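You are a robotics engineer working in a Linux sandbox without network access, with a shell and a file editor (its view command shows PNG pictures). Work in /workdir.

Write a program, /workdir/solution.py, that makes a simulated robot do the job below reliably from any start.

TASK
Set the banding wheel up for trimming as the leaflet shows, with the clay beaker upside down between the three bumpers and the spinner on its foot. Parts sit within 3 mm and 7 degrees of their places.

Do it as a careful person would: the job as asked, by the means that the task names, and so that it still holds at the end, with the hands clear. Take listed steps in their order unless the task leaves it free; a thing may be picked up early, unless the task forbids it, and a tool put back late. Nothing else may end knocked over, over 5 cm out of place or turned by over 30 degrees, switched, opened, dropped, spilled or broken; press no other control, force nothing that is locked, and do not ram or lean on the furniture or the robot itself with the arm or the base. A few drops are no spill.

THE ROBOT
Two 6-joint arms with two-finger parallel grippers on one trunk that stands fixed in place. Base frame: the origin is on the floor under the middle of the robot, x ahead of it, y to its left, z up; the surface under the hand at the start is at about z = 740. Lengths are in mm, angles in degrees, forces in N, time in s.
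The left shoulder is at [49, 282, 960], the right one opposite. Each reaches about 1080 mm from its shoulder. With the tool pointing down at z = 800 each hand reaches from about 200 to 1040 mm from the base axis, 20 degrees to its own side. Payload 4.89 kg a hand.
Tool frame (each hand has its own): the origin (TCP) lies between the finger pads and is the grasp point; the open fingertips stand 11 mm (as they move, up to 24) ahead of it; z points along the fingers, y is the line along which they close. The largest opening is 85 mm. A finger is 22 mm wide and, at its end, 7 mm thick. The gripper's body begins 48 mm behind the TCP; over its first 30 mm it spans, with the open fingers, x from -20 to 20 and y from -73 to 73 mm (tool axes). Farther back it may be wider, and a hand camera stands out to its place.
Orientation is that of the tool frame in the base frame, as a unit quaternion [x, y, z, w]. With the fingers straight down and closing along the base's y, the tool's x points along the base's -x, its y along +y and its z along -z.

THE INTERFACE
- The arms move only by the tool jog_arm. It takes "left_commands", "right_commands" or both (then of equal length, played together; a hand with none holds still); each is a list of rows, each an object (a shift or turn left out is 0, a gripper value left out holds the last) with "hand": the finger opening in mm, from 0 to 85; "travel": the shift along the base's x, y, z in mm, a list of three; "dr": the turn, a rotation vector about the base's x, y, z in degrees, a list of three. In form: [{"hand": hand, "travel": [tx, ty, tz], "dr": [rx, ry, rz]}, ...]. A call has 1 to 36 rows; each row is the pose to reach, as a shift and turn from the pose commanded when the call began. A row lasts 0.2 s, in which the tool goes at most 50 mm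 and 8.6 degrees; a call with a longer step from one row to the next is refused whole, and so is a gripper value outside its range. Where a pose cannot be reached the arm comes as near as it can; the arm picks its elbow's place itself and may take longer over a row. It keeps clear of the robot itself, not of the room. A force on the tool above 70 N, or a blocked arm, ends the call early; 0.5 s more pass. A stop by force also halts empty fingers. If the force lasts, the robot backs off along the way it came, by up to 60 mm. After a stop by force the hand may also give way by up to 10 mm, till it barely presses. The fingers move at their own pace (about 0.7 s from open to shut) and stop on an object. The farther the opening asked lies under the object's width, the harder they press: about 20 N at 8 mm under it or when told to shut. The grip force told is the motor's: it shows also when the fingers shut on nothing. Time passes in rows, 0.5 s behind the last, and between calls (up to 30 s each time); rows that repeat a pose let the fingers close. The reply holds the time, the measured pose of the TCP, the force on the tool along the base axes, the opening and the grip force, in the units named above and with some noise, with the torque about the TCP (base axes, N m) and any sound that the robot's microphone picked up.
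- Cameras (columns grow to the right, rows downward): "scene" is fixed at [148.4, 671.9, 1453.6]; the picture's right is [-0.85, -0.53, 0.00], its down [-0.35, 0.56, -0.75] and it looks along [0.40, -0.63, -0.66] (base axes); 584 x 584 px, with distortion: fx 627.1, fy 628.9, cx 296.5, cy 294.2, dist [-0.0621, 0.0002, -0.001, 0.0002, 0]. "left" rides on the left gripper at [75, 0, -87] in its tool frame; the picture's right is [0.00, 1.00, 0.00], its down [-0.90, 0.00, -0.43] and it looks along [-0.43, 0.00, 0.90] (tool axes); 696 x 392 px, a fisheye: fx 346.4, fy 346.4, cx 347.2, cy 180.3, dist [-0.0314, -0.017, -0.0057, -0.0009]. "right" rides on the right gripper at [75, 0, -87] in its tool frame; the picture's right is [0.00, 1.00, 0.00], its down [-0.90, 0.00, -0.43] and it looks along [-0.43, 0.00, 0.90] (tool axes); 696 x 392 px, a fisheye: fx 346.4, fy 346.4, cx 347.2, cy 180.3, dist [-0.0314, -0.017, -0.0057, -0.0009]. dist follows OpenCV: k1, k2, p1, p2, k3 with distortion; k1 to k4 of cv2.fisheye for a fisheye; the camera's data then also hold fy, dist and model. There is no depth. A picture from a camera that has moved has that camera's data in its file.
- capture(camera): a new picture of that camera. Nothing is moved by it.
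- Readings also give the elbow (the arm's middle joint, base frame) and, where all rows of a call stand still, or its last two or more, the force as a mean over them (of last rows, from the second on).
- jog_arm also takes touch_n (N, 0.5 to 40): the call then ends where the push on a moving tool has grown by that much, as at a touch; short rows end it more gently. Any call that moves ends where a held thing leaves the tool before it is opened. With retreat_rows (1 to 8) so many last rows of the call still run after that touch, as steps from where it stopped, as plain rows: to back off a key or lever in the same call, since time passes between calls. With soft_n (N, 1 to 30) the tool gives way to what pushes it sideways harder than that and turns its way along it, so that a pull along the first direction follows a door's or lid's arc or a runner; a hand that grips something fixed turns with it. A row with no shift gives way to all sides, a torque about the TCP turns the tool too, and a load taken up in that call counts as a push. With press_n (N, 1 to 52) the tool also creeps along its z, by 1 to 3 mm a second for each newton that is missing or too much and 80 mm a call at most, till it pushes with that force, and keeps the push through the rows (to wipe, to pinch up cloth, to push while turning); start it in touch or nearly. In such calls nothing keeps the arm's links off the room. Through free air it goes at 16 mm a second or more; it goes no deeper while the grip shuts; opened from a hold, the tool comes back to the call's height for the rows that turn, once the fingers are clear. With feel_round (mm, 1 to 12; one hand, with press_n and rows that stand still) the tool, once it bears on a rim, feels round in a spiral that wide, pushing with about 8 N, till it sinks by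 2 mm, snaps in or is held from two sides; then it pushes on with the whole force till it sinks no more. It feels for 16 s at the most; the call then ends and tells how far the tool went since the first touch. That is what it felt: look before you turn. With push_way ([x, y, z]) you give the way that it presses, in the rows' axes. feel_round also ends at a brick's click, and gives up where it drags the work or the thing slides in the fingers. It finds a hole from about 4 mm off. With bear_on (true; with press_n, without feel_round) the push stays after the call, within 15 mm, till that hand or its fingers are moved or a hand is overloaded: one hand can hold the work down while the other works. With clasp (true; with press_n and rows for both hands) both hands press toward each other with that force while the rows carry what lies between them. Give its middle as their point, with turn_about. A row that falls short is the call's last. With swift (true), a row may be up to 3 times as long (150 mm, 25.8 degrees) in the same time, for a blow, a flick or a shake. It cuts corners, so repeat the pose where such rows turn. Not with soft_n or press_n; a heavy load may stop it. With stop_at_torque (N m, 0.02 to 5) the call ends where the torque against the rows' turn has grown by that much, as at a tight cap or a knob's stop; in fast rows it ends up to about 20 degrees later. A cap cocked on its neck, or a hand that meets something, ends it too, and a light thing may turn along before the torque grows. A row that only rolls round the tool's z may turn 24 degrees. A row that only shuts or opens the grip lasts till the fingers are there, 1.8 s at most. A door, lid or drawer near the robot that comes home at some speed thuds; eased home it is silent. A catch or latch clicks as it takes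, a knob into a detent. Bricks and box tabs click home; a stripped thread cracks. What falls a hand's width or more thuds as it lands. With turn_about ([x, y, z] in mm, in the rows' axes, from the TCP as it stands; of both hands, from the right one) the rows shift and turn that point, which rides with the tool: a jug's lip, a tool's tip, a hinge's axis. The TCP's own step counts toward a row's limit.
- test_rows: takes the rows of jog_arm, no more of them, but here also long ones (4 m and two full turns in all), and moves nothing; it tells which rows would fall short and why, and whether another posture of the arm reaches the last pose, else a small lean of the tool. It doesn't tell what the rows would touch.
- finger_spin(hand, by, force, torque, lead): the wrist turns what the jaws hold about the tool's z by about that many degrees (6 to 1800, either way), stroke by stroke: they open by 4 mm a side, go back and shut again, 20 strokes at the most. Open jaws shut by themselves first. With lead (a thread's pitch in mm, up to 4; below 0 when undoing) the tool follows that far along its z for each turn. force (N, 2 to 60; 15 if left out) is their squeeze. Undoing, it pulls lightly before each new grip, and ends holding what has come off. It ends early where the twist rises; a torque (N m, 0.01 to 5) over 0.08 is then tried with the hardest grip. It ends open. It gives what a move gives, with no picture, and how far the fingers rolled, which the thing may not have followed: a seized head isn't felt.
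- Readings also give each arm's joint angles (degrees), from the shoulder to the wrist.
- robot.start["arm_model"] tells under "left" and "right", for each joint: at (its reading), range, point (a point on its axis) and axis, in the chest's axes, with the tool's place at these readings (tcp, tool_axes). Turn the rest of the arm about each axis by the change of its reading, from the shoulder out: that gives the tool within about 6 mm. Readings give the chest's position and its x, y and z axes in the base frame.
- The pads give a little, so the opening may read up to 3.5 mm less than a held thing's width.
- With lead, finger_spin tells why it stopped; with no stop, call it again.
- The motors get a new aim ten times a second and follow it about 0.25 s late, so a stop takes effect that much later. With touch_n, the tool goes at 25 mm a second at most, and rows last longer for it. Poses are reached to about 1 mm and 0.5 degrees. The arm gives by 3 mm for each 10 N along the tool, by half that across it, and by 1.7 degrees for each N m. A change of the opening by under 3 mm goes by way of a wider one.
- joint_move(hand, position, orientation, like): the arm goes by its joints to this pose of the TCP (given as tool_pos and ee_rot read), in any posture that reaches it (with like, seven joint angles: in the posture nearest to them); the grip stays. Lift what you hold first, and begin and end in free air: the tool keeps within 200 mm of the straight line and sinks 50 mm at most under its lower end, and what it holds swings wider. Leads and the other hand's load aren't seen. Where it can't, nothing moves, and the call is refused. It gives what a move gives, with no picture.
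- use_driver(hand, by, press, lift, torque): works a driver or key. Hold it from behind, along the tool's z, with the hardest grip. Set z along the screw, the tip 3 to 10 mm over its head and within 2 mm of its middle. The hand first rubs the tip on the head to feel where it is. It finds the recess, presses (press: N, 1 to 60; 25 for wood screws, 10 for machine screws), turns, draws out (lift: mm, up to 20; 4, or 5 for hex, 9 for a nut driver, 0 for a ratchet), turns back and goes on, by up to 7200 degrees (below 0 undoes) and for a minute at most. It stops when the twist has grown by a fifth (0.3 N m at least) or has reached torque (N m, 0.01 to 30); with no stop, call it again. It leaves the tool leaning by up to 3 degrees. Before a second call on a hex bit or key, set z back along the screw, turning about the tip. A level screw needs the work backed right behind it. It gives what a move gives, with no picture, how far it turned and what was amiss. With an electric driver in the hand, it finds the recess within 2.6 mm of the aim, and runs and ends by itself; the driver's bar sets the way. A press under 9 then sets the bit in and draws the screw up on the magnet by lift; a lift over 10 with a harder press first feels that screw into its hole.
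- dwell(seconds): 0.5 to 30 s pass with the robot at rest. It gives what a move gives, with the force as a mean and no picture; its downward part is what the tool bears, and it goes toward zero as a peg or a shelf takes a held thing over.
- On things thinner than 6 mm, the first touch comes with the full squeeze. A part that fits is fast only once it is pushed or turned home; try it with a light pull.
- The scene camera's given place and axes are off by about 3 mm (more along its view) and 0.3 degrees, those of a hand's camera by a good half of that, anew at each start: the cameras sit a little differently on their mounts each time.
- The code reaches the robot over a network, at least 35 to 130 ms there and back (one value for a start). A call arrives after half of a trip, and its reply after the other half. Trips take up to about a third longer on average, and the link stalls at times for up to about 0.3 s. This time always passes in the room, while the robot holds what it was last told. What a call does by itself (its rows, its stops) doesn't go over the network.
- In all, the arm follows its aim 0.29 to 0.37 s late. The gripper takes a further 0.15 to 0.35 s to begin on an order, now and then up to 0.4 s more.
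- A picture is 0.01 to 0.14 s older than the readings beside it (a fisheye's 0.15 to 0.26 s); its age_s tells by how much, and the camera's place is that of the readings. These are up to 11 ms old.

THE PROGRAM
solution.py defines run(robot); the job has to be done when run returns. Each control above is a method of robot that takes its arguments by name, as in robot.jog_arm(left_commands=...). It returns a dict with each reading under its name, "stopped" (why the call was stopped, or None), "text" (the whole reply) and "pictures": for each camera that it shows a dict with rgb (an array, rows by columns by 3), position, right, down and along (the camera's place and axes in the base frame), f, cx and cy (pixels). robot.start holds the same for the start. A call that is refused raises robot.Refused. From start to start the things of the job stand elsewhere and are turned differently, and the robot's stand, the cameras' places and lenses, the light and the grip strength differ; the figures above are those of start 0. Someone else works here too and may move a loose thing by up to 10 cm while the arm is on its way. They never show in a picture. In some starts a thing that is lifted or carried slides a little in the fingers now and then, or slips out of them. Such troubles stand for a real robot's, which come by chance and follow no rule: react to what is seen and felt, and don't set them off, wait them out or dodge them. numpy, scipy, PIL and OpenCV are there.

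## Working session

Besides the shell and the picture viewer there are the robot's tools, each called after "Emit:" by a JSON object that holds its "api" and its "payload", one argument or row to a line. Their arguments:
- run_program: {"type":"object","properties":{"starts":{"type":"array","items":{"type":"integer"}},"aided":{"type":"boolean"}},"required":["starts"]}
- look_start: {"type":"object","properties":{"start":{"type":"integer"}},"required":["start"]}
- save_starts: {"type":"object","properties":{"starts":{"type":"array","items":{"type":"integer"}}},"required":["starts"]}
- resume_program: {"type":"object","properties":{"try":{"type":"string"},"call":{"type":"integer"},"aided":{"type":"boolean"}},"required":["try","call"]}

Start 0 reads:
clock: 0.0
left_tool_pos: [652.7, 236.4, 1038.6]
left_ee_rot: [0.0, 1.0, 0.0, 0.0]
left_contact_force: [0.5, -0.2, -1.0]
left_moment: [0.01, -0.01, 0.0]
left_finger_gap: 85.2
left_finger_force: 0.0
left_joint angles: [4.8, 16.9, 0.0, 85.8, 102.7, 90.0, 4.8]
left_elbow: [182.4, 401.5, 1366.8]
right_tool_pos: [660.3, -460.2, 1026.3]
right_ee_rot: [0.0, 1.0, 0.0, 0.0]
right_contact_force: [-0.3, -0.3, -0.1]
right_moment: [0.01, 0.0, 0.0]
right_finger_gap: 85.4
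right_finger_force: 0.0
right_joint angles: [-16.7, 14.7, 0.0, 90.5, 105.2, 90.0, -16.7]
right_elbow: [166.1, -445.8, 1370.1]
chest position: [0.1, 0.1, 960.0]
chest axes: [[1.0, 0.0004, 0.0], [-0.0004, 1.0, 0.0], [0.0, 0.0, 1.0]]
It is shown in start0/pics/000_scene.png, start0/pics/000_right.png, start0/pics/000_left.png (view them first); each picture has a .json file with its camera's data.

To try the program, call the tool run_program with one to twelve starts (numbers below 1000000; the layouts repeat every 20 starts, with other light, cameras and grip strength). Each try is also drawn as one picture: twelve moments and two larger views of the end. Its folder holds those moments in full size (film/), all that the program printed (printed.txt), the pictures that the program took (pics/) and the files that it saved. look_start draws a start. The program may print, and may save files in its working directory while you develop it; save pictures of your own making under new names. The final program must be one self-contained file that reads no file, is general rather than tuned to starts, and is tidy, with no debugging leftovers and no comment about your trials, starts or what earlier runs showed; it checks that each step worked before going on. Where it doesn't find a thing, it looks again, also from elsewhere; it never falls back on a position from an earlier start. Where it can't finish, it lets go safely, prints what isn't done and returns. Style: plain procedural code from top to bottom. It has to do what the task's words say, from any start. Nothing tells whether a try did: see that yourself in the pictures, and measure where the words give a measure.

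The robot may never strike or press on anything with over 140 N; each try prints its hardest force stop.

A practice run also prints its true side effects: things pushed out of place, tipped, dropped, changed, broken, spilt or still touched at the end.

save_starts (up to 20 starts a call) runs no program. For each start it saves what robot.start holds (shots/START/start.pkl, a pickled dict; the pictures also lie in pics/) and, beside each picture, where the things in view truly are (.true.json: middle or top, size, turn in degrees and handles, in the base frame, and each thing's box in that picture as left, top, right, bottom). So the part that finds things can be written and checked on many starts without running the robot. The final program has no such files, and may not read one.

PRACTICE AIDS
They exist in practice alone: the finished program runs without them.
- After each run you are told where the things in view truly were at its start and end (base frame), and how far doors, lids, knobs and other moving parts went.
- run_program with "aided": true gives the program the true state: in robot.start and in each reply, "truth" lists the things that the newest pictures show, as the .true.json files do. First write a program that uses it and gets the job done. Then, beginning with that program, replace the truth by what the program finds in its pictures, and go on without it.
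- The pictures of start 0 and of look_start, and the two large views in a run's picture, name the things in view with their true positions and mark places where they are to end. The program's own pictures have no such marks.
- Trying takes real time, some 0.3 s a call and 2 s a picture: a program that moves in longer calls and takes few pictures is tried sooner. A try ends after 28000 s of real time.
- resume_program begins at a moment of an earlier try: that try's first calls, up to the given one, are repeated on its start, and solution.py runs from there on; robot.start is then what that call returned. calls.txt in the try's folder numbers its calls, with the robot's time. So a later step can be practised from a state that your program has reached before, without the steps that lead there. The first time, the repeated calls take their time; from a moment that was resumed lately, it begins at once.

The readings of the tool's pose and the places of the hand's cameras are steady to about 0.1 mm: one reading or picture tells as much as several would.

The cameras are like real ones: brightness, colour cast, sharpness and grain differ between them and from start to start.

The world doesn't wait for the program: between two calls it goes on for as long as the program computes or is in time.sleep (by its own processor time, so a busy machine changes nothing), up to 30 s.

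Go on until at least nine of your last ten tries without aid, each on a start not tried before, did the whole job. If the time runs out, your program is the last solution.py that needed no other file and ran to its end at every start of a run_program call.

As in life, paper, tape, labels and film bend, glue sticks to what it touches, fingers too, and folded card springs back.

```bash
cd /workdir; ls -laR . | head -50; cat start0/pics/*.json; nproc; python3 --version
```

```text
.:
total 16
drwxr-xr-x  4 agent agent 4096 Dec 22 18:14 .
drwxr-xr-x 22 root  root  4096 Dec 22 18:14 ..
drwxr-xr-x  2 agent agent 4096 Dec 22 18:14 pics
drwxr-xr-x  3 agent agent 4096 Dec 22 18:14 start0

./pics:
total 8
drwxr-xr-x 2 agent agent 4096 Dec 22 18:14 .
drwxr-xr-x 4 agent agent 4096 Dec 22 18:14 ..

./start0:
total 12
drwxr-xr-x 3 agent agent 4096 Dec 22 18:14 .
drwxr-xr-x 4 agent agent 4096 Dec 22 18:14 ..
drwxr-xr-x 2 agent agent 4096 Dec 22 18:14 pics

./start0/pics:
total 1112
drwxr-xr-x 2 agent agent   4096 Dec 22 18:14 .
drwxr-xr-x 3 agent agent   4096 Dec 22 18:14 ..
-rw-r--r-- 1 agent agent    270 Jan  1  1970 000_left.json
-rw-r--r-- 1 agent agent 349552 Jan  1  1970 000_left.png
-rw-r--r-- 1 agent agent    270 Jan  1  1970 000_right.json
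-rw-r--r-- 1 agent agent 330383 Jan  1  1970 000_right.png
-rw-r--r-- 1 agent agent    275 Jan  1  1970 000_scene.json
-rw-r--r-- 1 agent agent 431166 Jan  1  1970 000_scene.png
{"position": [577.1, 236.1, 1126.3], "right": [-0.0015, 1.0, 0.0007], "down": [0.9031, 0.001, 0.4295], "along": [0.4295, 0.0012, -0.9031], "f": 346.4, "cx": 347.2, "cy": 180.3, "fy": 346.4, "dist": [-0.0314, -0.017, -0.0057, -0.0009], "model": "fisheye", "age_s": 0.197}{"position": [585.5, -460.3, 1113.4], "right": [-0.0006, 1.0, 0.0012], "down": [0.9027, -0.0, 0.4303], "along": [0.4303, 0.0013, -0.9027], "f": 346.4, "cx": 347.2, "cy": 180.3, "fy": 346.4, "dist": [-0.0314, -0.017, -0.0057, -0.0009], "model": "fisheye", "age_s": 0.188}{"position": [148.4, 671.9, 1453.6], "right": [-0.8468, -0.5318, 0.0], "down": [-0.3532, 0.5624, -0.7476], "along": [0.3976, -0.6331, -0.6641], "f": 627.1, "cx": 296.5, "cy": 294.2, "fy": 628.9, "dist": [-0.0621, 0.0002, -0.001, 0.0002, 0], "model": "radial", "age_s": 0.031}2
Python 3.13.15
```

View /workdir/start0/pics/000_scene.png

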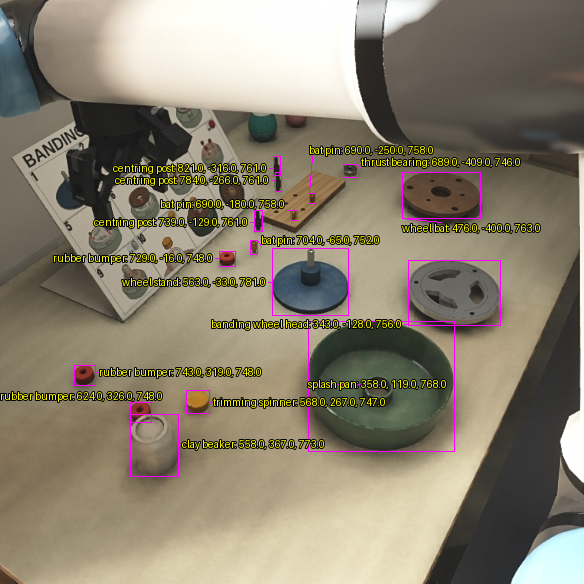

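View /workdir/start0/pics/000_right.png

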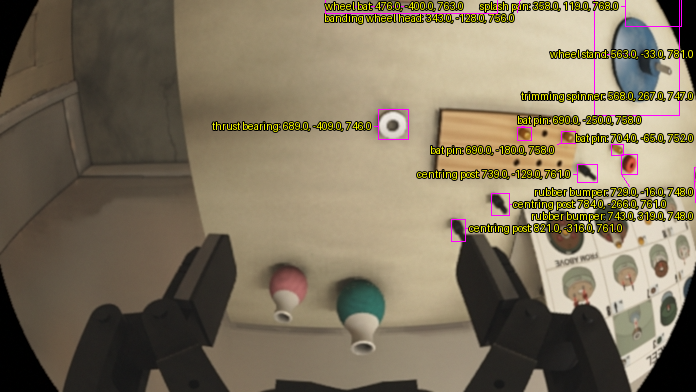

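View /workdir/start0/pics/000_left.png

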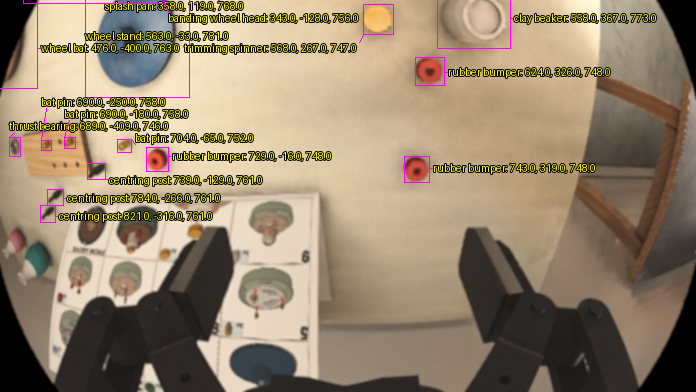

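Emit:
{"api": "save_starts", "payload": {
  "starts": [0,1,2,3,4,5,6,7,8,9,10,11,12,13,14,15,16,17,18,19]
}}

```text
shots/0: start.pkl, pics/000_scene.true.json, pics/000_right.true.json, pics/000_left.true.json
shots/1: start.pkl, pics/000_scene.true.json, pics/000_right.true.json, pics/000_left.true.json
shots/2: start.pkl, pics/000_scene.true.json, pics/000_right.true.json, pics/000_left.true.json
shots/3: start.pkl, pics/000_scene.true.json, pics/000_right.true.json, pics/000_left.true.json
shots/4: start.pkl, pics/000_scene.true.json, pics/000_right.true.json, pics/000_left.true.json
shots/5: start.pkl, pics/000_scene.true.json, pics/000_right.true.json, pics/000_left.true.json
shots/6: start.pkl, pics/000_scene.true.json, pics/000_right.true.json, pics/000_left.true.json
shots/7: start.pkl, pics/000_scene.true.json, pics/000_right.true.json, pics/000_left.true.json
shots/8: start.pkl, pics/000_scene.true.json, pics/000_right.true.json, pics/000_left.true.json
shots/9: start.pkl, pics/000_scene.true.json, pics/000_right.true.json, pics/000_left.true.json
shots/10: start.pkl, pics/000_scene.true.json, pics/000_right.true.json, pics/000_left.true.json
shots/11: start.pkl, pics/000_scene.true.json, pics/000_right.true.json, pics/000_left.true.json
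shots/12: start.pkl, pics/000_scene.true.json, pics/000_right.true.json, pics/000_left.true.json
shots/13: start.pkl, pics/000_scene.true.json, pics/000_right.true.json, pics/000_left.true.json
shots/14: start.pkl, pics/000_scene.true.json, pics/000_right.true.json, pics/000_left.true.json
shots/15: start.pkl, pics/000_scene.true.json, pics/000_right.true.json, pics/000_left.true.json
shots/16: start.pkl, pics/000_scene.true.json, pics/000_right.true.json, pics/000_left.true.json
shots/17: start.pkl, pics/000_scene.true.json, pics/000_right.true.json, pics/000_left.true.json
shots/18: start.pkl, pics/000_scene.true.json, pics/000_right.true.json, pics/000_left.true.json
shots/19: start.pkl, pics/000_scene.true.json, pics/000_right.true.json, pics/000_left.true.json
```

```bash
cd /workdir; ls -R shots/0; cat shots/0/pics/000_scene.true.json; python3 -c "
import pickle
d=pickle.load(open('shots/0/start.pkl','rb'))
for k,v in d.items():
    if k!='pictures': print(k, v)
for k,v in d['pictures'].items(): print(k,{a:(b if a!='rgb' else b.shape) for a,b in v.items()})
"; pip list 2>/dev/null; free -g; which gcc g++ cc
```

```text
shots/0:
pics
start.pkl

shots/0/pics:
000_left.json
000_left.png
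000_left.true.json
000_right.json
000_right.png
000_right.true.json
000_scene.json
000_scene.png
000_scene.true.json
{"time_s": 0.0, "things": [{"name": "wheel stand", "centre": [563.0, -33.0, 781.0], "size": [130.0, 130.0, 83.0], "yaw": -97.0, "tilt": 0, "foot_top_z": [740.0, 823.0], "box": [272, 248, 348, 315]}, {"name": "splash pan", "centre": [358.0, 119.0, 768.0], "size": [200.0, 200.0, 57.0], "yaw": -179.0, "tilt": 0, "foot_top_z": [740.0, 797.0], "box": [308, 321, 454, 451]}, {"name": "thrust bearing", "centre": [689.0, -409.0, 746.0], "size": [32.0, 32.0, 12.0], "yaw": -60.0, "tilt": 0, "foot_top_z": [740.0, 752.0], "box": [343, 164, 357, 177]}, {"name": "banding wheel head", "centre": [343.0, -128.0, 756.0], "size": [150.0, 150.0, 32.0], "yaw": 168.0, "tilt": 0, "foot_top_z": [740.0, 772.0], "box": [408, 260, 500, 325]}, {"name": "wheel bat", "centre": [476.0, -400.0, 763.0], "size": [156.0, 156.0, 10.0], "yaw": -73.0, "tilt": 0, "foot_top_z": [758.0, 768.0], "box": [402, 172, 480, 218]}, {"name": "bat pin", "centre": [690.0, -180.0, 758.0], "size": [12.0, 12.0, 25.0], "yaw": -90.0, "tilt": 0, "foot_top_z": [746.0, 771.0], "box": [291, 210, 297, 220]}, {"name": "centring post", "centre": [784.0, -266.0, 761.0], "size": [14.0, 14.0, 43.0], "yaw": 36.0, "tilt": 0, "foot_top_z": [740.0, 783.0], "box": [275, 172, 281, 191]}, {"name": "rubber bumper", "centre": [729.0, -16.0, 748.0], "size": [28.0, 28.0, 16.0], "yaw": -137.0, "tilt": 0, "foot_top_z": [740.0, 756.0], "box": [219, 251, 235, 266]}, {"name": "bat pin", "centre": [704.0, -65.0, 752.0], "size": [12.0, 12.0, 25.0], "yaw": 172.0, "tilt": 0, "foot_top_z": [740.0, 765.0], "box": [250, 240, 257, 254]}, {"name": "centring post", "centre": [821.0, -316.0, 761.0], "size": [14.0, 14.0, 43.0], "yaw": 159.0, "tilt":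 0, "foot_top_z": [740.0, 783.0], "box": [273, 156, 280, 175]}, {"name": "rubber bumper", "centre": [743.0, 319.0, 748.0], "size": [28.0, 28.0, 16.0], "yaw": 149.0, "tilt": 0, "foot_top_z": [740.0, 756.0], "box": [74, 365, 95, 385]}, {"name": "bat pin", "centre": [690.0, -250.0, 758.0], "size": [12.0, 12.0, 25.0], "yaw": -90.0, "tilt": 0, "foot_top_z": [746.0, 771.0], "box": [309, 193, 315, 203]}, {"name": "centring post", "centre": [739.0, -129.0, 761.0], "size": [14.0, 14.0, 43.0], "yaw": -66.0, "tilt": 0, "foot_top_z": [740.0, 783.0], "box": [254, 210, 262, 231]}, {"name": "rubber bumper", "centre": [624.0, 326.0, 748.0], "size": [28.0, 28.0, 16.0], "yaw": -88.0, "tilt": 0, "foot_top_z": [740.0, 756.0], "box": [130, 402, 151, 422]}, {"name": "clay beaker", "centre": [558.0, 367.0, 773.0], "size": [56.0, 56.0, 66.0], "yaw": -77.0, "tilt": 0, "foot_top_z": [740.0, 806.0], "box": [130, 414, 178, 476]}, {"name": "trimming spinner", "centre": [568.0, 267.0, 747.0], "size": [31.0, 31.0, 14.0], "yaw": -132.0, "tilt": 0, "foot_top_z": [740.0, 754.0], "box": [186, 390, 209, 413]}]}stopped None
text clock: 0.0
left_tool_pos: [652.7, 236.4, 1038.6]
left_ee_rot: [0.0, 1.0, 0.0, 0.0]
left_contact_force: [0.5, -0.2, -1.0]
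left_moment: [0.01, -0.01, 0.0]
left_finger_gap: 85.2
left_finger_force: 0.0
left_joint angles: [4.8, 16.9, 0.0, 85.8, 102.7, 90.0, 4.8]
left_elbow: [182.4, 401.5, 1366.8]
right_tool_pos: [660.3, -460.2, 1026.3]
right_ee_rot: [0.0, 1.0, 0.0, 0.0]
right_contact_force: [-0.3, -0.3, -0.1]
right_moment: [0.01, 0.0, 0.0]
right_finger_gap: 85.4
right_finger_force: 0.0
right_joint angles: [-16.7, 14.7, 0.0, 90.5, 105.2, 90.0, -16.7]
right_elbow: [166.1, -445.8, 1370.1]
chest position: [0.1, 0.1, 960.0]
chest axes: [[1.0, 0.0004, 0.0], [-0.0004, 1.0, 0.0], [0.0, 0.0, 1.0]]
clock 0.0
left_tool_pos [652.7, 236.4, 1038.6]
left_ee_rot [0.0, 1.0, 0.0, 0.0]
left_contact_force [0.5, -0.2, -1.0]
left_moment [0.01, -0.01, 0.0]
left_finger_gap 85.2
left_finger_force 0.0
left_joint angles [4.8, 16.9, 0.0, 85.8, 102.7, 90.0, 4.8]
left_elbow [182.4, 401.5, 1366.8]
right_tool_pos [660.3, -460.2, 1026.3]
right_ee_rot [0.0, 1.0, 0.0, 0.0]
right_contact_force [-0.3, -0.3, -0.1]
right_moment [0.01, 0.0, 0.0]
right_finger_gap 85.4
right_finger_force 0.0
right_joint angles [-16.7, 14.7, 0.0, 90.5, 105.2, 90.0, -16.7]
right_elbow [166.1, -445.8, 1370.1]
chest position [0.1, 0.1, 960.0]
chest axes [[1.0, 0.0004, 0.0], [-0.0004, 1.0, 0.0], [0.0, 0.0, 1.0]]
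arm_model {'left': {'at': [4.76, 16.88, 0.0, 85.82, 102.7, 90.0, 4.78], 'range': [[-170.0, 170.0], [-95.0, 112.0], [0.0, 0.0], [2.0, 164.0], [-66.0, 273.0], [-170.0, 170.0], [-175.0, 175.0]], 'point': [[60.0, 420.0, 0.0], [48.5, 282.5, 0.0], [48.5, 282.5, 0.0], [182.4, 402.8, 406.7], [563.5, 371.0, 320.5], [552.9, 244.5, 320.5], [652.6, 236.1, 220.5]], 'axis': [[0.0, 0.0, -1.0], [0.0831, 0.9965, 0.0], [0.0, 0.0, 0.0], [0.0831, 0.9965, 0.0], [-0.0831, -0.9965, 0.0], [0.9965, -0.0831, 0.0], [0.0001, 0.0001, 1.0]], 'slides': [False, False, False, False, False, False, False], 'tcp': [652.6, 236.1, 78.5], 'tool_axes': [[-1.0, -0.0004, 0.0001], [-0.0004, 1.0, -0.0001], [-0.0001, -0.0001, -1.0]]}, 'right': {'at': [-16.74, 14.72, 0.0, 90.5, 105.25, 89.97, -16.71], 'range': [[-170.0, 170.0], [-95.0, 112.0], [0.0, 0.0], [2.0, 164.0], [-66.0, 273.0], [-170.0, 170.0], [-175.0, 175.0]], 'point': [[60.0, -420.0, 0.0], [99.7, -287.8, 0.0], [99.7, -287.8, 0.0], [165.4, -444.4, 411.0], [527.7, -553.3, 308.2], [564.2, -431.7, 308.2], [660.1, -460.5, 208.2]], 'axis': [[0.0, 0.0, 1.0], [0.288, 0.9576, 0.0], [0.0, 0.0, 0.0], [0.288, 0.9576, 0.0], [-0.288, -0.9576, 0.0], [-0.9576, 0.288, -0.0005], [0.0006, 0.0003, -1.0]], 'slides': [False, False, False, False, False, False, False], 'tcp': [660.2, -460.4, 66.2], 'tool_axes': [[-1.0, 0.0005, -0.0006], [0.0005, 1.0, 0.0003], [0.0006, 0.0003, -1.0]]}}
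scene {'position': array([ 148.4,  671.9, 1453.6]), 'right': array([-0.8468, -0.5318,  0.    ]), 'down': array([-0.3532,  0.5624, -0.7476]), 'along': array([ 0.3976, -0.6331, -0.6641]), 'f': 627.1, 'cx': 296.5, 'cy': 294.2, 'fy': 628.9, 'dist': array([-0.0621,  0.0002, -0.001 ,  0.0002,  0.    ]), 'model': 'radial', 'age_s': 0.031, 'rgb': (584, 584, 3)}
right {'position': array([ 585.5, -460.3, 1113.4]), 'right': array([-6.0e-04,  1.0e+00,  1.2e-03]), 'down': array([ 0.9027, -0.    ,  0.4303]), 'along': array([ 0.4303,  0.0013, -0.9027]), 'f': 346.4, 'cx': 347.2, 'cy': 180.3, 'fy': 346.4, 'dist': array([-0.0314, -0.017 , -0.0057, -0.0009]), 'model': 'fisheye', 'age_s': 0.188, 'rgb': (392, 696, 3)}
left {'position': array([ 577.1,  236.1, 1126.3]), 'right': array([-1.5e-03,  1.0e+00,  7.0e-04]), 'down': array([0.9031, 0.001 , 0.4295]), 'along': array([ 0.4295,  0.0012, -0.9031]), 'f': 346.4, 'cx': 347.2, 'cy': 180.3, 'fy': 346.4, 'dist': array([-0.0314, -0.017 , -0.0057, -0.0009]), 'model': 'fisheye', 'age_s': 0.197, 'rgb': (392, 696, 3)}
               total        used        free      shared  buff/cache   available
Mem:               3           0           3           0           0           3
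Swap:              0           0           0which: no gcc in (/usr/local/sbin:/usr/local/bin:/usr/sbin:/usr/bin:/sbin:/bin)
which: no g++ in (/usr/local/sbin:/usr/local/bin:/usr/sbin:/usr/bin:/sbin:/bin)
which: no cc in (/usr/local/sbin:/usr/local/bin:/usr/sbin:/usr/bin:/sbin:/bin)
```

```bash
cd /workdir; python3 -c "
import importlib.metadata as m
for d in m.distributions(): print(d.metadata['Name'], d.version)
"; python3 -c "
from PIL import Image
for k in range(0,20,4):
    W=Image.new('RGB',(584*2,584*2))
    for i in range(4):
        W.paste(Image.open(f'shots/{k+i}/pics/000_scene.png'),((i%2)*584,(i//2)*584))
    W.save(f'/tmp/sc{k}.png')
"
python3 - <<'E'
import json
for s in range(20):
    T={}
    for c in ['scene','left','right']:
        for t in json.load(open(f'/workdir/shots/{s}/pics/000_{c}.true.json'))['things']:
            T[(t['name'],tuple(t['centre']))]=t
    print('---',s)
    print('; '.join(f"{k[0].split()[-1]} {[int(x) for x in t['centre']]} t{t['tilt']}" for k,t in sorted(T.items())))
E
```

```text
opencv-python-headless 4.12.0.88
PyOpenGL 3.1.10
scipy 1.16.1
pillow 12.3.0
fsspec 2024.12.0
numpy 2.3.5
absl-py 2.2.2
glfw 2.10.0
mujoco 3.10.0
etils 1.12.0
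typing_extensions 4.15.0
importlib_resources 6.4.4
zipp 3.21.0
--- 0
head [343, -128, 756] t0; pin [690, -250, 758] t0; pin [690, -180, 758] t0; pin [704, -65, 752] t0; post [739, -129, 761] t0; post [784, -266, 761] t0; post [821, -316, 761] t0; beaker [558, 367, 773] t0; bumper [624, 326, 748] t0; bumper [729, -16, 748] t0; bumper [743, 319, 748] t0; pan [358, 119, 768] t0; bearing [689, -409, 746] t0; spinner [568, 267, 747] t0; bat [476, -400, 763] t0; stand [563, -33, 781] t0
--- 1
head [433, -173, 756] t0; pin [592, -101, 752] t0; pin [690, -200, 758] t0; pin [690, -130, 758] t0; post [481, 24, 761] t0; post [530, 75, 761] t0; post [786, -244, 761] t0; beaker [435, 431, 773] t0; bumper [640, 307, 748] t0; bumper [646, 80, 748] t0; bumper [682, 418, 748] t0; pan [439, 240, 768] t0; bearing [690, -349, 746] t0; spinner [623, 369, 747] t0; bat [565, -405, 763] t0; stand [374, 17, 781] t0
--- 2
head [433, -174, 756] t0; pin [589, -56, 746] t90; pin [619, -178, 758] t0; pin [635, 32, 752] t0; post [667, 144, 761] t0; post [770, -295, 761] t0; post [770, -134, 761] t0; beaker [475, 405, 773] t0; bumper [679, 72, 748] t0; bumper [751, 253, 748] t0; bumper [761, 428, 748] t0; pan [527, 218, 768] t0; bearing [711, -215, 746] t0; spinner [667, 333, 747] t0; bat [559, -413, 763] t0; stand [420, 11, 781] t0
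--- 3
head [544, -235, 756] t0; pin [726, -99, 752] t0; pin [769, -263, 758] t0; pin [770, -228, 758] t0; post [799, -44, 761] t0; post [835, -142, 761] t0; post [866, -361, 761] t0; beaker [538, 381, 773] t0; bumper [754, 40, 748] t0; bumper [833, 213, 748] t0; bumper [840, 289, 748] t0; pan [586, 173, 768] t0; bearing [807, -310, 761] t0; spinner [641, 346, 747] t0; bat [614, -463, 763] t0; stand [572, -35, 781] t0
--- 4
head [579, -238, 756] t0; pin [827, -202, 758] t0; pin [827, -167, 758] t0; pin [827, -132, 758] t0; post [716, -172, 761] t0; post [827, 86, 761] t0; post [845, -30, 761] t0; beaker [578, 365, 773] t0; bumper [847, 8, 748] t0; bumper [850, 380, 748] t0; bumper [905, 320, 748] t0; pan [633, 180, 768] t0; bearing [823, -386, 746] t0; spinner [689, 359, 747] t0; bat [625, -483, 763] t0; stand [690, -48, 781] t0
--- 5
head [468, -236, 756] t0; pin [745, -157, 758] t0; pin [746, -227, 758] t0; pin [746, -192, 758] t0; post [537, -64, 761] t0; post [634, 73, 761] t0; post [796, -363, 747] t90; beaker [537, 366, 773] t0; bumper [688, 291, 748] t0; bumper [701, 126, 748] t0; bumper [741, 328, 748] t0; pan [389, 160, 768] t0; bearing [674, -193, 746] t0; spinner [620, 342, 747] t0; bat [529, -467, 763] t0; stand [750, 0, 781] t0
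--- 6
head [428, -326, 756] t0; pin [605, -170, 752] t0; pin [707, -364, 758] t0; pin [709, -329, 758] t0; post [692, -87, 761] t0; post [752, -221, 761] t0; post [842, -379, 761] t0; beaker [460, 301, 773] t0; bumper [656, 43, 748] t0; bumper [668, 306, 748] t0; bumper [720, 166, 748] t0; pan [513, 75, 768] t0; bearing [672, -149, 746] t0; spinner [585, 257, 747] t0; bat [495, -542, 763] t0; stand [509, -137, 781] t0
--- 7
head [583, -253, 756] t0; pin [709, -43, 752] t0; pin [740, -250, 758] t0; pin [740, -180, 758] t0; post [784, 31, 761] t0; post [792, -78, 761] t0; post [847, -297, 761] t0; beaker [542, 348, 773] t0; bumper [730, 384, 748] t0; bumper [762, 135, 748] t0; bumper [819, 347, 748] t0; pan [605, 171, 768] t0; bearing [805, -157, 756] t49; spinner [657, 337, 747] t0; bat [571, -478, 763] t0; stand [594, -52, 781] t0
--- 8
head [452, -211, 756] t0; pin [582, -113, 758] t0; pin [593, -182, 758] t0; pin [642, -26, 752] t0; post [520, -100, 761] t0; post [654, 34, 761] t0; post [693, 101, 761] t0; beaker [513, 401, 773] t0; bumper [617, 423, 748] t0; bumper [742, -112, 748] t0; bumper [746, 315, 748] t0; pan [549, 203, 768] t0; bearing [749, -405, 746] t0; spinner [586, 350, 747] t0; bat [484, -414, 763] t0; stand [406, -13, 781] t0
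--- 9
head [489, -188, 756] t0; pin [662, -186, 758] t0; pin [664, -152, 758] t0; pin [685, -28, 752] t0; post [474, -55, 761] t0; post [490, 26, 761] t0; post [788, -242, 761] t0; beaker [617, 311, 773] t0; bumper [678, 141, 748] t0; bumper [708, 419, 748] t0; bumper [781, 388, 748] t0; pan [440, 218, 768] t0; bearing [721, -158, 761] t0; spinner [693, 281, 747] t0; bat [559, -437, 763] t0; stand [597, 24, 781] t0
--- 10
head [370, -272, 756] t0; pin [669, -213, 758] t0; pin [676, -282, 758] t0; pin [702, -46, 752] t0; post [609, -261, 761] t0; post [736, 98, 761] t0; post [827, -277, 761] t0; beaker [522, 315, 773] t0; bumper [647, -40, 748] t0; bumper [661, 319, 748] t0; bumper [713, 170, 748] t0; pan [571, 148, 768] t0; bearing [728, -93, 746] t0; spinner [596, 320, 747] t0; bat [599, -534, 763] t0; stand [502, -49, 781] t0
--- 11
head [594, -224, 756] t0; pin [749, -189, 758] t0; pin [753, -259, 758] t0; pin [764, -44, 752] t0; post [685, -374, 761] t0; post [715, 20, 761] t0; post [755, 120, 761] t0; beaker [544, 367, 773] t0; bumper [716, 66, 748] t0; bumper [746, 348, 748] t0; bumper [824, 338, 748] t0; pan [469, 179, 768] t0; bearing [761, -400, 746] t0; spinner [691, 332, 747] t0; bat [543, -469, 763] t0; stand [620, -41, 781] t0
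--- 12
head [577, -354, 756] t0; pin [706, -286, 758] t0; pin [707, -321, 758] t0; pin [714, -175, 752] t0; post [644, -99, 761] t0; post [747, -30, 761] t0; post [799, -270, 761] t0; beaker [562, 294, 773] t0; bumper [665, 230, 748] t0; bumper [759, -99, 748] t0; bumper [791, 244, 748] t0; pan [512, 99, 768] t0; bearing [826, -478, 746] t0; spinner [734, 157, 747] t0; bat [669, -565, 763] t0; stand [507, -130, 781] t0
--- 13
head [610, -315, 756] t0; pin [655, -147, 752] t0; pin [740, -300, 758] t0; pin [740, -265, 758] t0; post [436, -313, 761] t0; post [545, -123, 761] t0; post [601, -186, 761] t0; beaker [546, 329, 773] t0; bumper [763, 176, 748] t0; bumper [772, 29, 748] t0; bumper [795, 253, 748] t0; pan [630, 145, 768] t0; bearing [836, -354, 746] t0; spinner [634, 291, 747] t0; bat [535, -528, 763] t0; stand [649, -40, 781] t0
--- 14
head [492, -249, 756] t0; pin [664, -71, 746] t90; pin [683, -164, 758] t0; pin [685, -199, 758] t0; post [616, -306, 761] t0; post [616, 66, 761] t0; post [686, -59, 761] t0; beaker [530, 357, 773] t0; bumper [561, 429, 748] t0; bumper [702, 255, 748] t0; bumper [727, 188, 748] t0; pan [563, 197, 768] t0; bearing [758, -8, 746] t0; spinner [622, 337, 747] t0; bat [608, -475, 763] t0; stand [496, -18, 781] t0
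--- 15
head [528, -253, 756] t0; pin [744, -170, 758] t0; pin [748, -240, 758] t0; pin [757, -114, 746] t90; post [639, -152, 761] t0; post [640, -215, 761] t0; post [767, 112, 761] t0; beaker [545, 386, 773] t0; bumper [714, 405, 748] t0; bumper [729, -23, 748] t0; bumper [905, 290, 748] t0; pan [627, 200, 768] t0; bearing [659, -299, 746] t0; spinner [779, 260, 747] t0; bat [614, -474, 763] t0; stand [601, -18, 781] t0
--- 16
head [596, -142, 756] t0; pin [740, -150, 758] t0; pin [740, -115, 758] t0; pin [794, 60, 752] t0; post [747, -289, 761] t0; post [753, -366, 761] t0; post [927, -230, 761] t0; beaker [522, 455, 773] t0; bumper [625, 446, 748] t0; bumper [665, 236, 748] t0; bumper [782, 450, 748] t0; pan [498, 280, 768] t0; bearing [795, -277, 746] t0; spinner [654, 394, 747] t0; bat [598, -357, 763] t0; stand [633, 55, 781] t0
--- 17
head [425, -171, 756] t0; pin [709, -171, 758] t0; pin [712, -136, 758] t0; pin [715, -101, 758] t0; post [638, -10, 761] t0; post [673, -37, 761] t0; post [758, -350, 761] t0; beaker [511, 421, 773] t0; bumper [698, 401, 748] t0; bumper [765, 217, 748] t0; bumper [785, 332, 748] t0; pan [552, 257, 768] t0; bearing [735, -35, 746] t0; spinner [593, 414, 747] t0; bat [626, -395, 763] t0; stand [511, 32, 781] t0
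--- 18
head [492, -254, 756] t0; pin [715, -168, 758] t0; pin [720, -202, 758] t0; pin [724, -237, 758] t0; post [739, -106, 747] t90; post [803, 119, 761] t0; post [822, -156, 761] t0; beaker [559, 396, 773] t0; bumper [616, -68, 748] t0; bumper [773, 379, 748] t0; bumper [839, 275, 748] t0; pan [514, 186, 768] t0; bearing [636, -236, 746] t0; spinner [629, 355, 747] t0; bat [591, -483, 763] t0; stand [462, -46, 781] t0
--- 19
head [582, -151, 756] t0; pin [797, -206, 758] t0; pin [799, -171, 758] t0; pin [801, -136, 758] t0; post [557, -358, 761] t0; post [675, 58, 761] t0; post [852, -67, 761] t0; beaker [535, 419, 773] t0; bumper [726, 290, 748] t0; bumper [797, 244, 748] t0; bumper [810, 307, 748] t0; pan [531, 229, 768] t0; bearing [788, -412, 746] t0; spinner [706, 415, 747] t0; bat [675, -390, 763] t0; stand [789, 33, 781] t0
```

View /tmp/sc0.png

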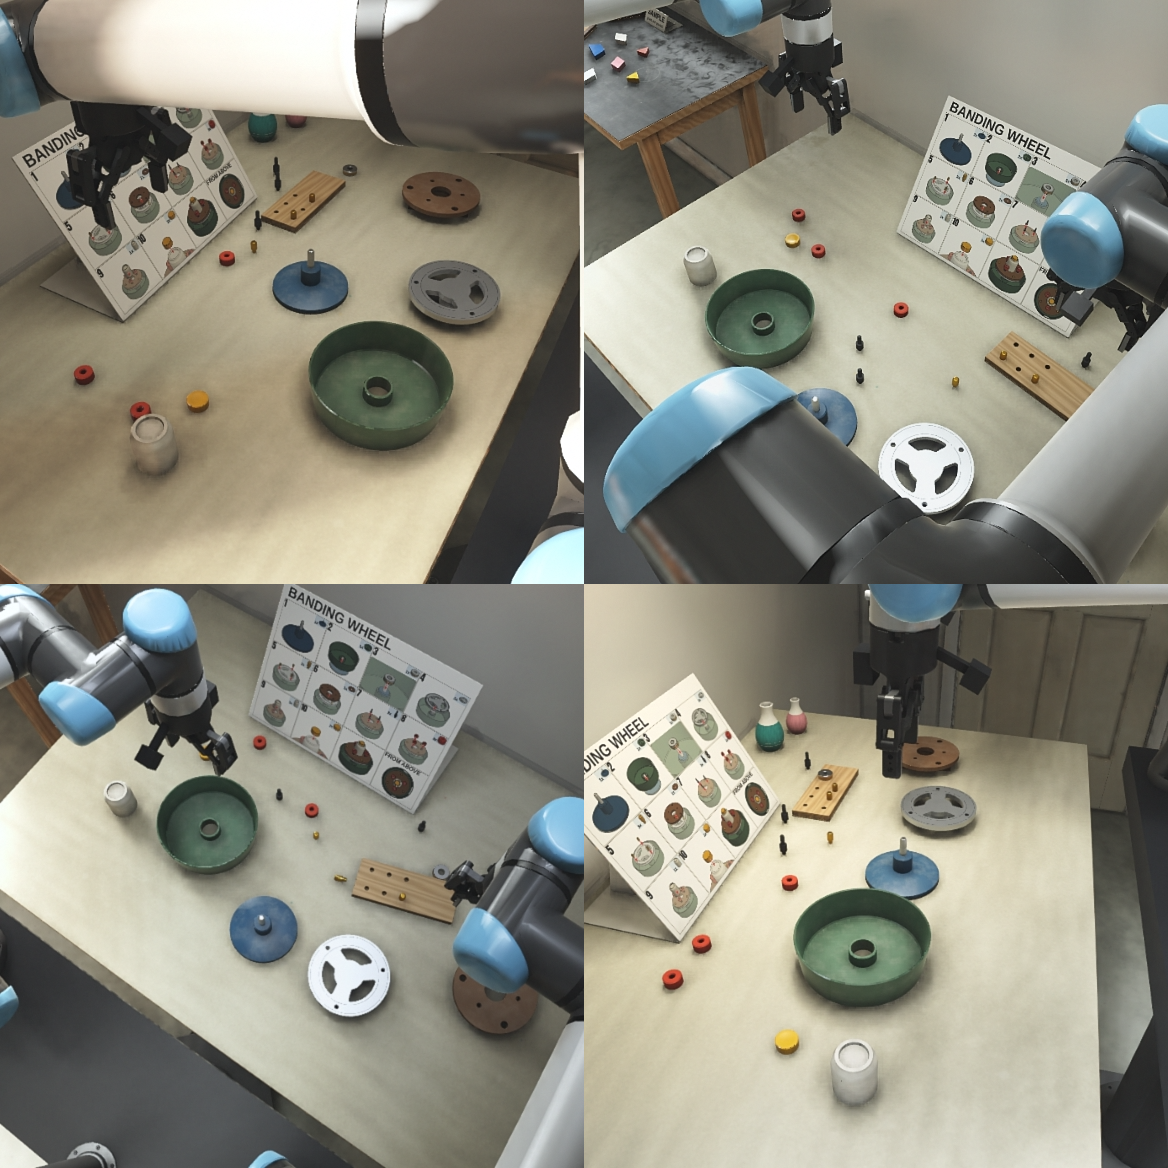

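View /tmp/sc4.png

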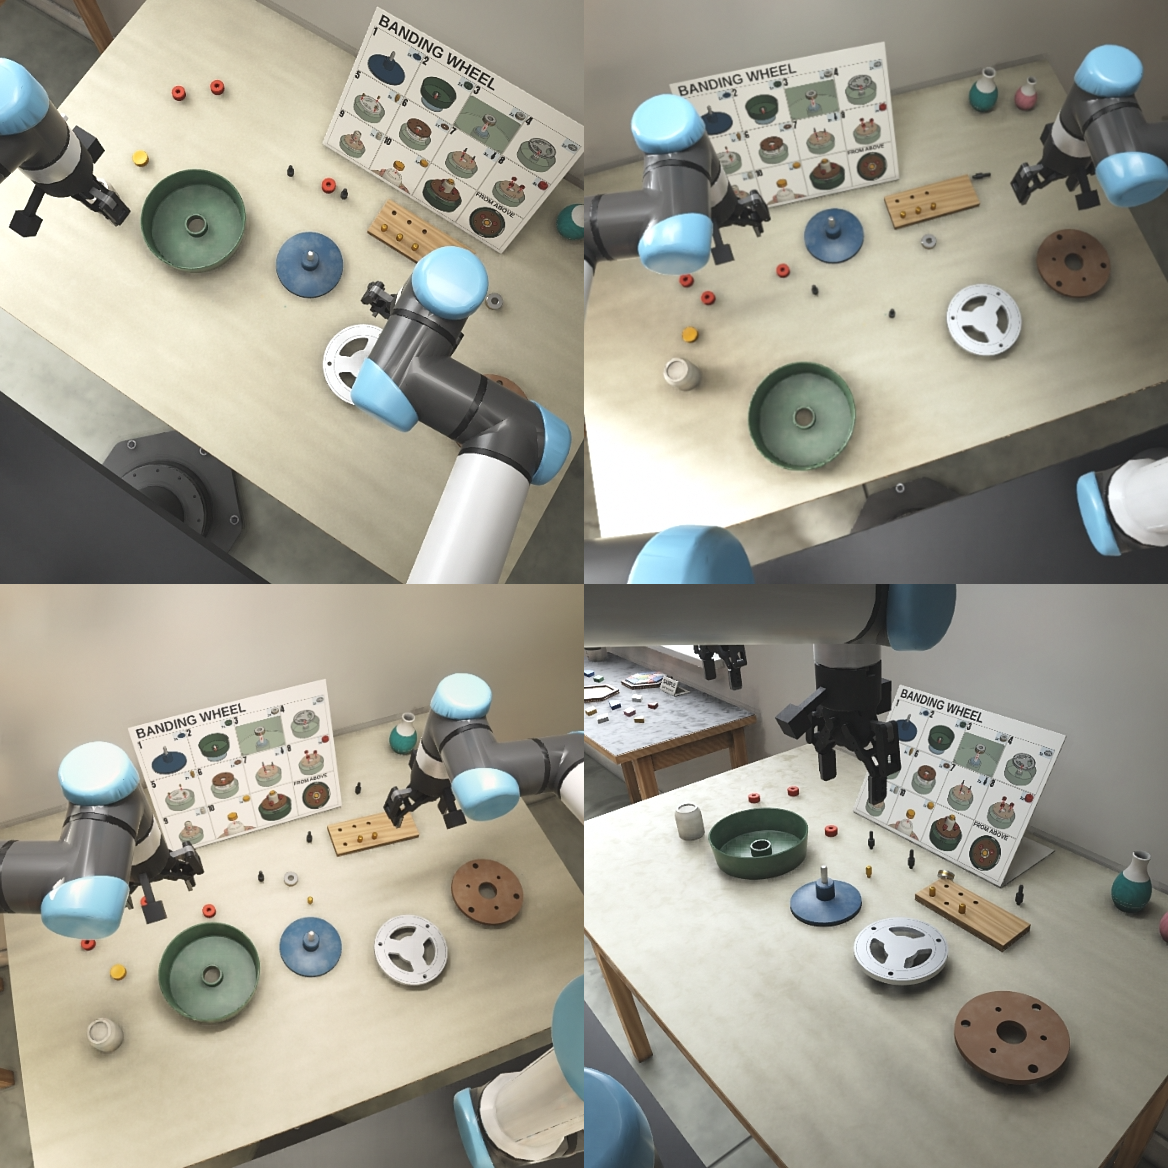

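```bash
cd /workdir; python3 - <<'E'
import pickle, json, numpy as np
for s in range(20):
    d=pickle.load(open(f'shots/{s}/start.pkl','rb'))
    p=d['pictures']['scene']
    print(s,p['position'],p['along'],p['f'],p['rgb'].shape,d['left_tool_pos'],d['right_tool_pos'],d['left_ee_rot'],d['right_ee_rot'],d['chest position'], d['pictures']['left']['f'],d['pictures']['left']['rgb'].shape)
E
```

```text
0 [ 148.4  671.9 1453.6] [ 0.3976 -0.6331 -0.6641] 627.1 (584, 584, 3) [652.7, 236.4, 1038.6] [660.3, -460.2, 1026.3] [0.0, 1.0, 0.0, 0.0] [0.0, 1.0, 0.0, 0.0] [0.1, 0.1, 960.0] 346.4 (392, 696, 3)
1 [  73.9 -424.5 1724.3] [ 0.4593  0.4436 -0.7695] 646.2 (584, 584, 3) [658.2, 298.3, 1073.9] [606.3, -278.5, 1078.9] [0.0, 1.0, 0.0, 0.0] [0.0, 1.0, 0.0, 0.0] [-0.1, -0.0, 960.0] 346.4 (392, 696, 3)
2 [ 200.9 -213.1 1890.3] [ 0.2797  0.1896 -0.9412] 618.1 (584, 584, 3) [526.9, 191.0, 1070.8] [546.6, -302.1, 1073.1] [0.0, 1.0, 0.0, 0.0] [0.0, 1.0, 0.0, 0.0] [0.1, -0.0, 959.9] 346.4 (392, 696, 3)
3 [ 411.6  762.9 1395.9] [ 0.1912 -0.754  -0.6285] 589.6 (584, 584, 3) [546.4, 125.4, 1067.6] [643.2, -289.6, 1018.8] [0.0, 1.0, 0.0, 0.0] [0.0, 1.0, 0.0, 0.0] [0.2, 0.2, 960.2] 346.4 (392, 696, 3)
4 [ 412.6 -197.9 1901.5] [ 0.184   0.1201 -0.9756] 615.4 (584, 584, 3) [517.7, 215.0, 1091.3] [625.5, -249.3, 1005.6] [0.0, 1.0, 0.0, 0.0] [0.0, 1.0, 0.0, 0.0] [0.2, 0.1, 960.3] 346.4 (392, 696, 3)
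5 [ 205.2   71.4 1808.1] [ 0.3379 -0.1062 -0.9352] 543.5 (584, 584, 3) [653.8, 180.3, 1028.7] [593.0, -357.0, 1004.2] [0.0, 1.0, 0.0, 0.0] [0.0, 1.0, 0.0, 0.0] [0.1, 0.0, 960.0] 346.4 (392, 696, 3)
6 [ 162.1   18.1 1808.9] [ 0.4249 -0.1462 -0.8934] 534.9 (584, 584, 3) [551.7, 98.9, 1089.2] [596.8, -372.7, 1002.4] [0.0, 1.0, 0.0, 0.0] [0.0, 1.0, 0.0, 0.0] [-0.1, 0.1, 960.1] 346.4 (392, 696, 3)
7 [  69.3 -742.8 1401.1] [ 0.569   0.594  -0.5686] 588.7 (584, 584, 3) [627.1, 267.8, 1078.3] [512.2, -227.8, 1072.7] [0.0, 1.0, 0.0, 0.0] [0.0, 1.0, 0.0, 0.0] [0.1, -0.2, 960.0] 346.4 (392, 696, 3)
8 [ 190.4 -734.3 1525.1] [ 0.2907  0.6006 -0.7449] 517.6 (584, 584, 3) [604.0, 248.9, 1052.9] [613.7, -246.3, 1050.2] [0.0, 1.0, 0.0, 0.0] [0.0, 1.0, 0.0, 0.0] [-0.1, -0.1, 960.0] 346.4 (392, 696, 3)
9 [ 219.9 -317.3 1833.9] [ 0.3072  0.312  -0.899 ] 666.3 (584, 584, 3) [656.3, 203.3, 999.2] [709.7, -274.3, 1007.7] [0.0, 1.0, 0.0, 0.0] [0.0, 1.0, 0.0, 0.0] [0.2, -0.1, 960.1] 346.4 (392, 696, 3)
10 [ 116.9   -7.6 1846.7] [ 0.4362 -0.0784 -0.8964] 562.6 (584, 584, 3) [591.6, 127.3, 1082.3] [552.2, -312.9, 1038.1] [0.0, 1.0, 0.0, 0.0] [0.0, 1.0, 0.0, 0.0] [-0.0, 0.2, 960.1] 346.4 (392, 696, 3)
11 [ 374.3 -147.9 1855.6] [ 0.2226  0.0751 -0.972 ] 511.8 (584, 584, 3) [567.0, 207.8, 1062.9] [667.9, -338.0, 1017.9] [-0.001, 1.0, 0.0, 0.0] [0.0, 1.0, 0.0, 0.0] [-0.1, 0.2, 960.2] 346.4 (392, 696, 3)
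12 [ 315.    -6.7 1894.6] [ 0.2534 -0.107  -0.9614] 630.4 (584, 584, 3) [586.1, 172.9, 1043.2] [622.6, -423.1, 1064.7] [0.0, 1.0, 0.0, 0.0] [0.0, 1.0, 0.0, 0.0] [-0.0, 0.0, 960.1] 346.4 (392, 696, 3)
13 [-232.8 -976.2 1613.3] [ 0.5839  0.5502 -0.597 ] 733.5 (584, 584, 3) [551.1, 101.5, 1013.0] [480.6, -360.2, 1084.9] [0.0, 1.0, 0.0, 0.0] [0.0, 1.0, 0.0, 0.0] [-0.0, 0.1, 959.9] 346.4 (392, 696, 3)
14 [  -7.7  622.  1442.8] [ 0.5488 -0.5461 -0.6329] 671.7 (584, 584, 3) [576.2, 181.2, 997.5] [643.2, -360.0, 1027.1] [0.0, 1.0, 0.0, 0.0] [-0.001, 1.0, -0.002, 0.001] [0.0, 0.0, 960.1] 346.4 (392, 696, 3)
15 [   18.1 -1094.4  1581. ] [ 0.4618  0.6882 -0.5596] 733.5 (584, 584, 3) [693.3, 318.0, 1054.1] [573.6, -237.3, 1081.5] [0.0, 1.0, 0.0, 0.0] [0.0, 1.0, 0.0, 0.0] [0.0, 0.1, 959.9] 346.4 (392, 696, 3)
16 [  92.8  643.3 1415.3] [ 0.5214 -0.5479 -0.6542] 519.3 (584, 584, 3) [620.8, 159.4, 988.2] [536.4, -362.8, 1025.6] [0.0, 1.0, 0.0, 0.0] [0.0, 1.0, 0.0, 0.0] [0.1, 0.1, 960.3] 346.4 (392, 696, 3)
17 [ 250.5    7.6 1891.2] [ 0.2134  0.0227 -0.9767] 575.7 (584, 584, 3) [677.2, 289.8, 1006.5] [633.2, -267.6, 1091.0] [0.0, 1.0, 0.0, 0.0] [0.0, 1.0, 0.0, 0.0] [0.1, -0.0, 960.1] 346.4 (392, 696, 3)
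18 [  201.7 -1230.3  1565.5] [ 0.241   0.796  -0.5552] 733.5 (584, 584, 3) [688.0, 246.8, 1001.5] [594.9, -230.8, 1037.5] [0.0, 1.0, 0.0, 0.0] [0.0, 1.0, 0.0, 0.0] [-0.1, 0.0, 960.1] 346.4 (392, 696, 3)
19 [   6.4 -986.5 1563.5] [ 0.4742  0.686  -0.5518] 733.5 (584, 584, 3) [632.1, 221.2, 986.0] [592.3, -251.0, 1087.0] [0.0, 1.0, 0.0, 0.0] [0.0, 1.0, 0.0, 0.0] [0.0, -0.1, 960.0] 346.4 (392, 696, 3)
```

Emit:
{"api": "look_start", "payload": {
  "start": 4
}}

```text
clock: 0.0
left_tool_pos: [517.7, 215.0, 1091.3]
left_ee_rot: [0.0, 1.0, 0.0, 0.0]
left_contact_force: [-0.1, 0.2, 0.4]
left_moment: [0.04, -0.04, -0.02]
left_finger_gap: 85.2
left_finger_force: 0.1
left_joint angles: [8.6, -0.7, 0.0, 98.3, 97.6, 90.0, 8.6]
left_elbow: [52.9, 414.3, 1385.8]
right_tool_pos: [625.5, -249.3, 1005.6]
right_ee_rot: [0.0, 1.0, 0.0, 0.0]
right_contact_force: [0.0, 0.7, 0.5]
right_moment: [-0.04, 0.05, 0.02]
right_finger_gap: 85.1
right_finger_force: 0.0
right_joint angles: [3.7, 14.1, 0.0, 94.4, 108.5, 90.0, 3.7]
right_elbow: [165.8, -407.3, 1372.7]
chest position: [0.2, 0.1, 960.3]
chest axes: [[1.0, 0.0, 0.0], [0.0, 1.0, 0.0], [0.0, 0.0, 1.0]]
pictures: runs/002_start4/pics/000_scene.png, runs/002_start4/pics/000_right.png, runs/002_start4/pics/000_left.png
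```

```bash
mkdir -p /workdir/dev; cd /workdir; cat > dev/lib.py <<'E'
import numpy as np, cv2, time
from scipy.spatial.transform import Rotation as Rot
DOWN=Rot.from_quat([0,1,0,0])
class St: pass
def init(robot):
    S=St(); S.robot=robot; S.last=robot.start
    S.pos={h:np.array(robot.start[h+'_tool_pos'],float) for h in('left','right')}
    S.rot={h:Rot.from_quat(robot.start[h+'_ee_rot']) for h in('left','right')}
    return S
def rows_to(p0,r0,p1,r1,step=45,astep=8,hand=None,hold=1):
    d=np.array(p1,float)-p0; rv=np.degrees((r1*r0.inv()).as_rotvec())
    n=max(1,int(np.ceil(max(np.linalg.norm(d)/step,np.linalg.norm(rv)/astep))))
    rows=[]
    for i in list(range(1,n+1))+[n]*hold:
        r={'travel':[float(x) for x in d*i/n],'dr':[float(x) for x in rv*i/n]}
        if hand is not None: r['hand']=hand
        rows.append(r)
    return rows
def go(S,h,p,r=None,hand=None,**kw):
    r=S.rot[h] if r is None else r
    step=kw.pop('step',45); hold=kw.pop('hold',1)
    rows=rows_to(S.pos[h],S.rot[h],p,r,hand=hand,step=step,hold=hold)
    res=S.robot.jog_arm(**{h+'_commands':rows},**kw)
    S.last=res
    if res['stopped']:
        print('stopped',res['stopped'])
        S.pos[h]=np.array(res[h+'_tool_pos'],float); S.rot[h]=Rot.from_quat(res[h+'_ee_rot'])
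    else:
        S.pos[h]=np.array(p,float); S.rot[h]=r
    return res
def yawrot(a): return Rot.from_euler('z',a,degrees=True)*DOWN
def look_pose(cam,target,yaw=0):
    # tool pose such that camera at cam looks at target; picture down ~ as for tool
    al=np.array(target,float)-cam; al/=np.linalg.norm(al)
    rt=Rot.from_euler('z',yaw,degrees=True).apply([0,1,0]); rt=rt-al*(rt@al); rt/=np.linalg.norm(rt)
    dn=np.cross(al,rt)
    Ct=np.array([[0,1,0],[-0.903,0,-0.43],[-0.43,0,0.903]]).T
    R=Rot.from_matrix(np.array([rt,dn,al]).T@Ct.T)
    return np.array(cam,float)-R.apply([75,0,-87]),R
E
cat dev/lib.py > solution.py; cat >> solution.py <<'E'
def run(robot):
    S=init(robot)
    go(S,'right',[560,-450,1050])
    t=time.time()
    for cam,tg in [([720,0,1100],[950,-80,850]),([780,30,1050],[980,-10,880]),([780,-120,1050],[980,-160,880]),([760,30,980],[930,-10,810]),([760,-120,980],[930,-160,810])]:
        p,R=look_pose(np.array(cam),tg,yaw=-5)
        print(p)
        r=go(S,'left',p,R)
        print(time.time()-t, r['pictures'].keys())
        c=robot.capture(camera='left')
        print(time.time()-t, c['pictures'].keys())
    print(r['text']); print(c['text'])
E
```

```text
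(no output)
```

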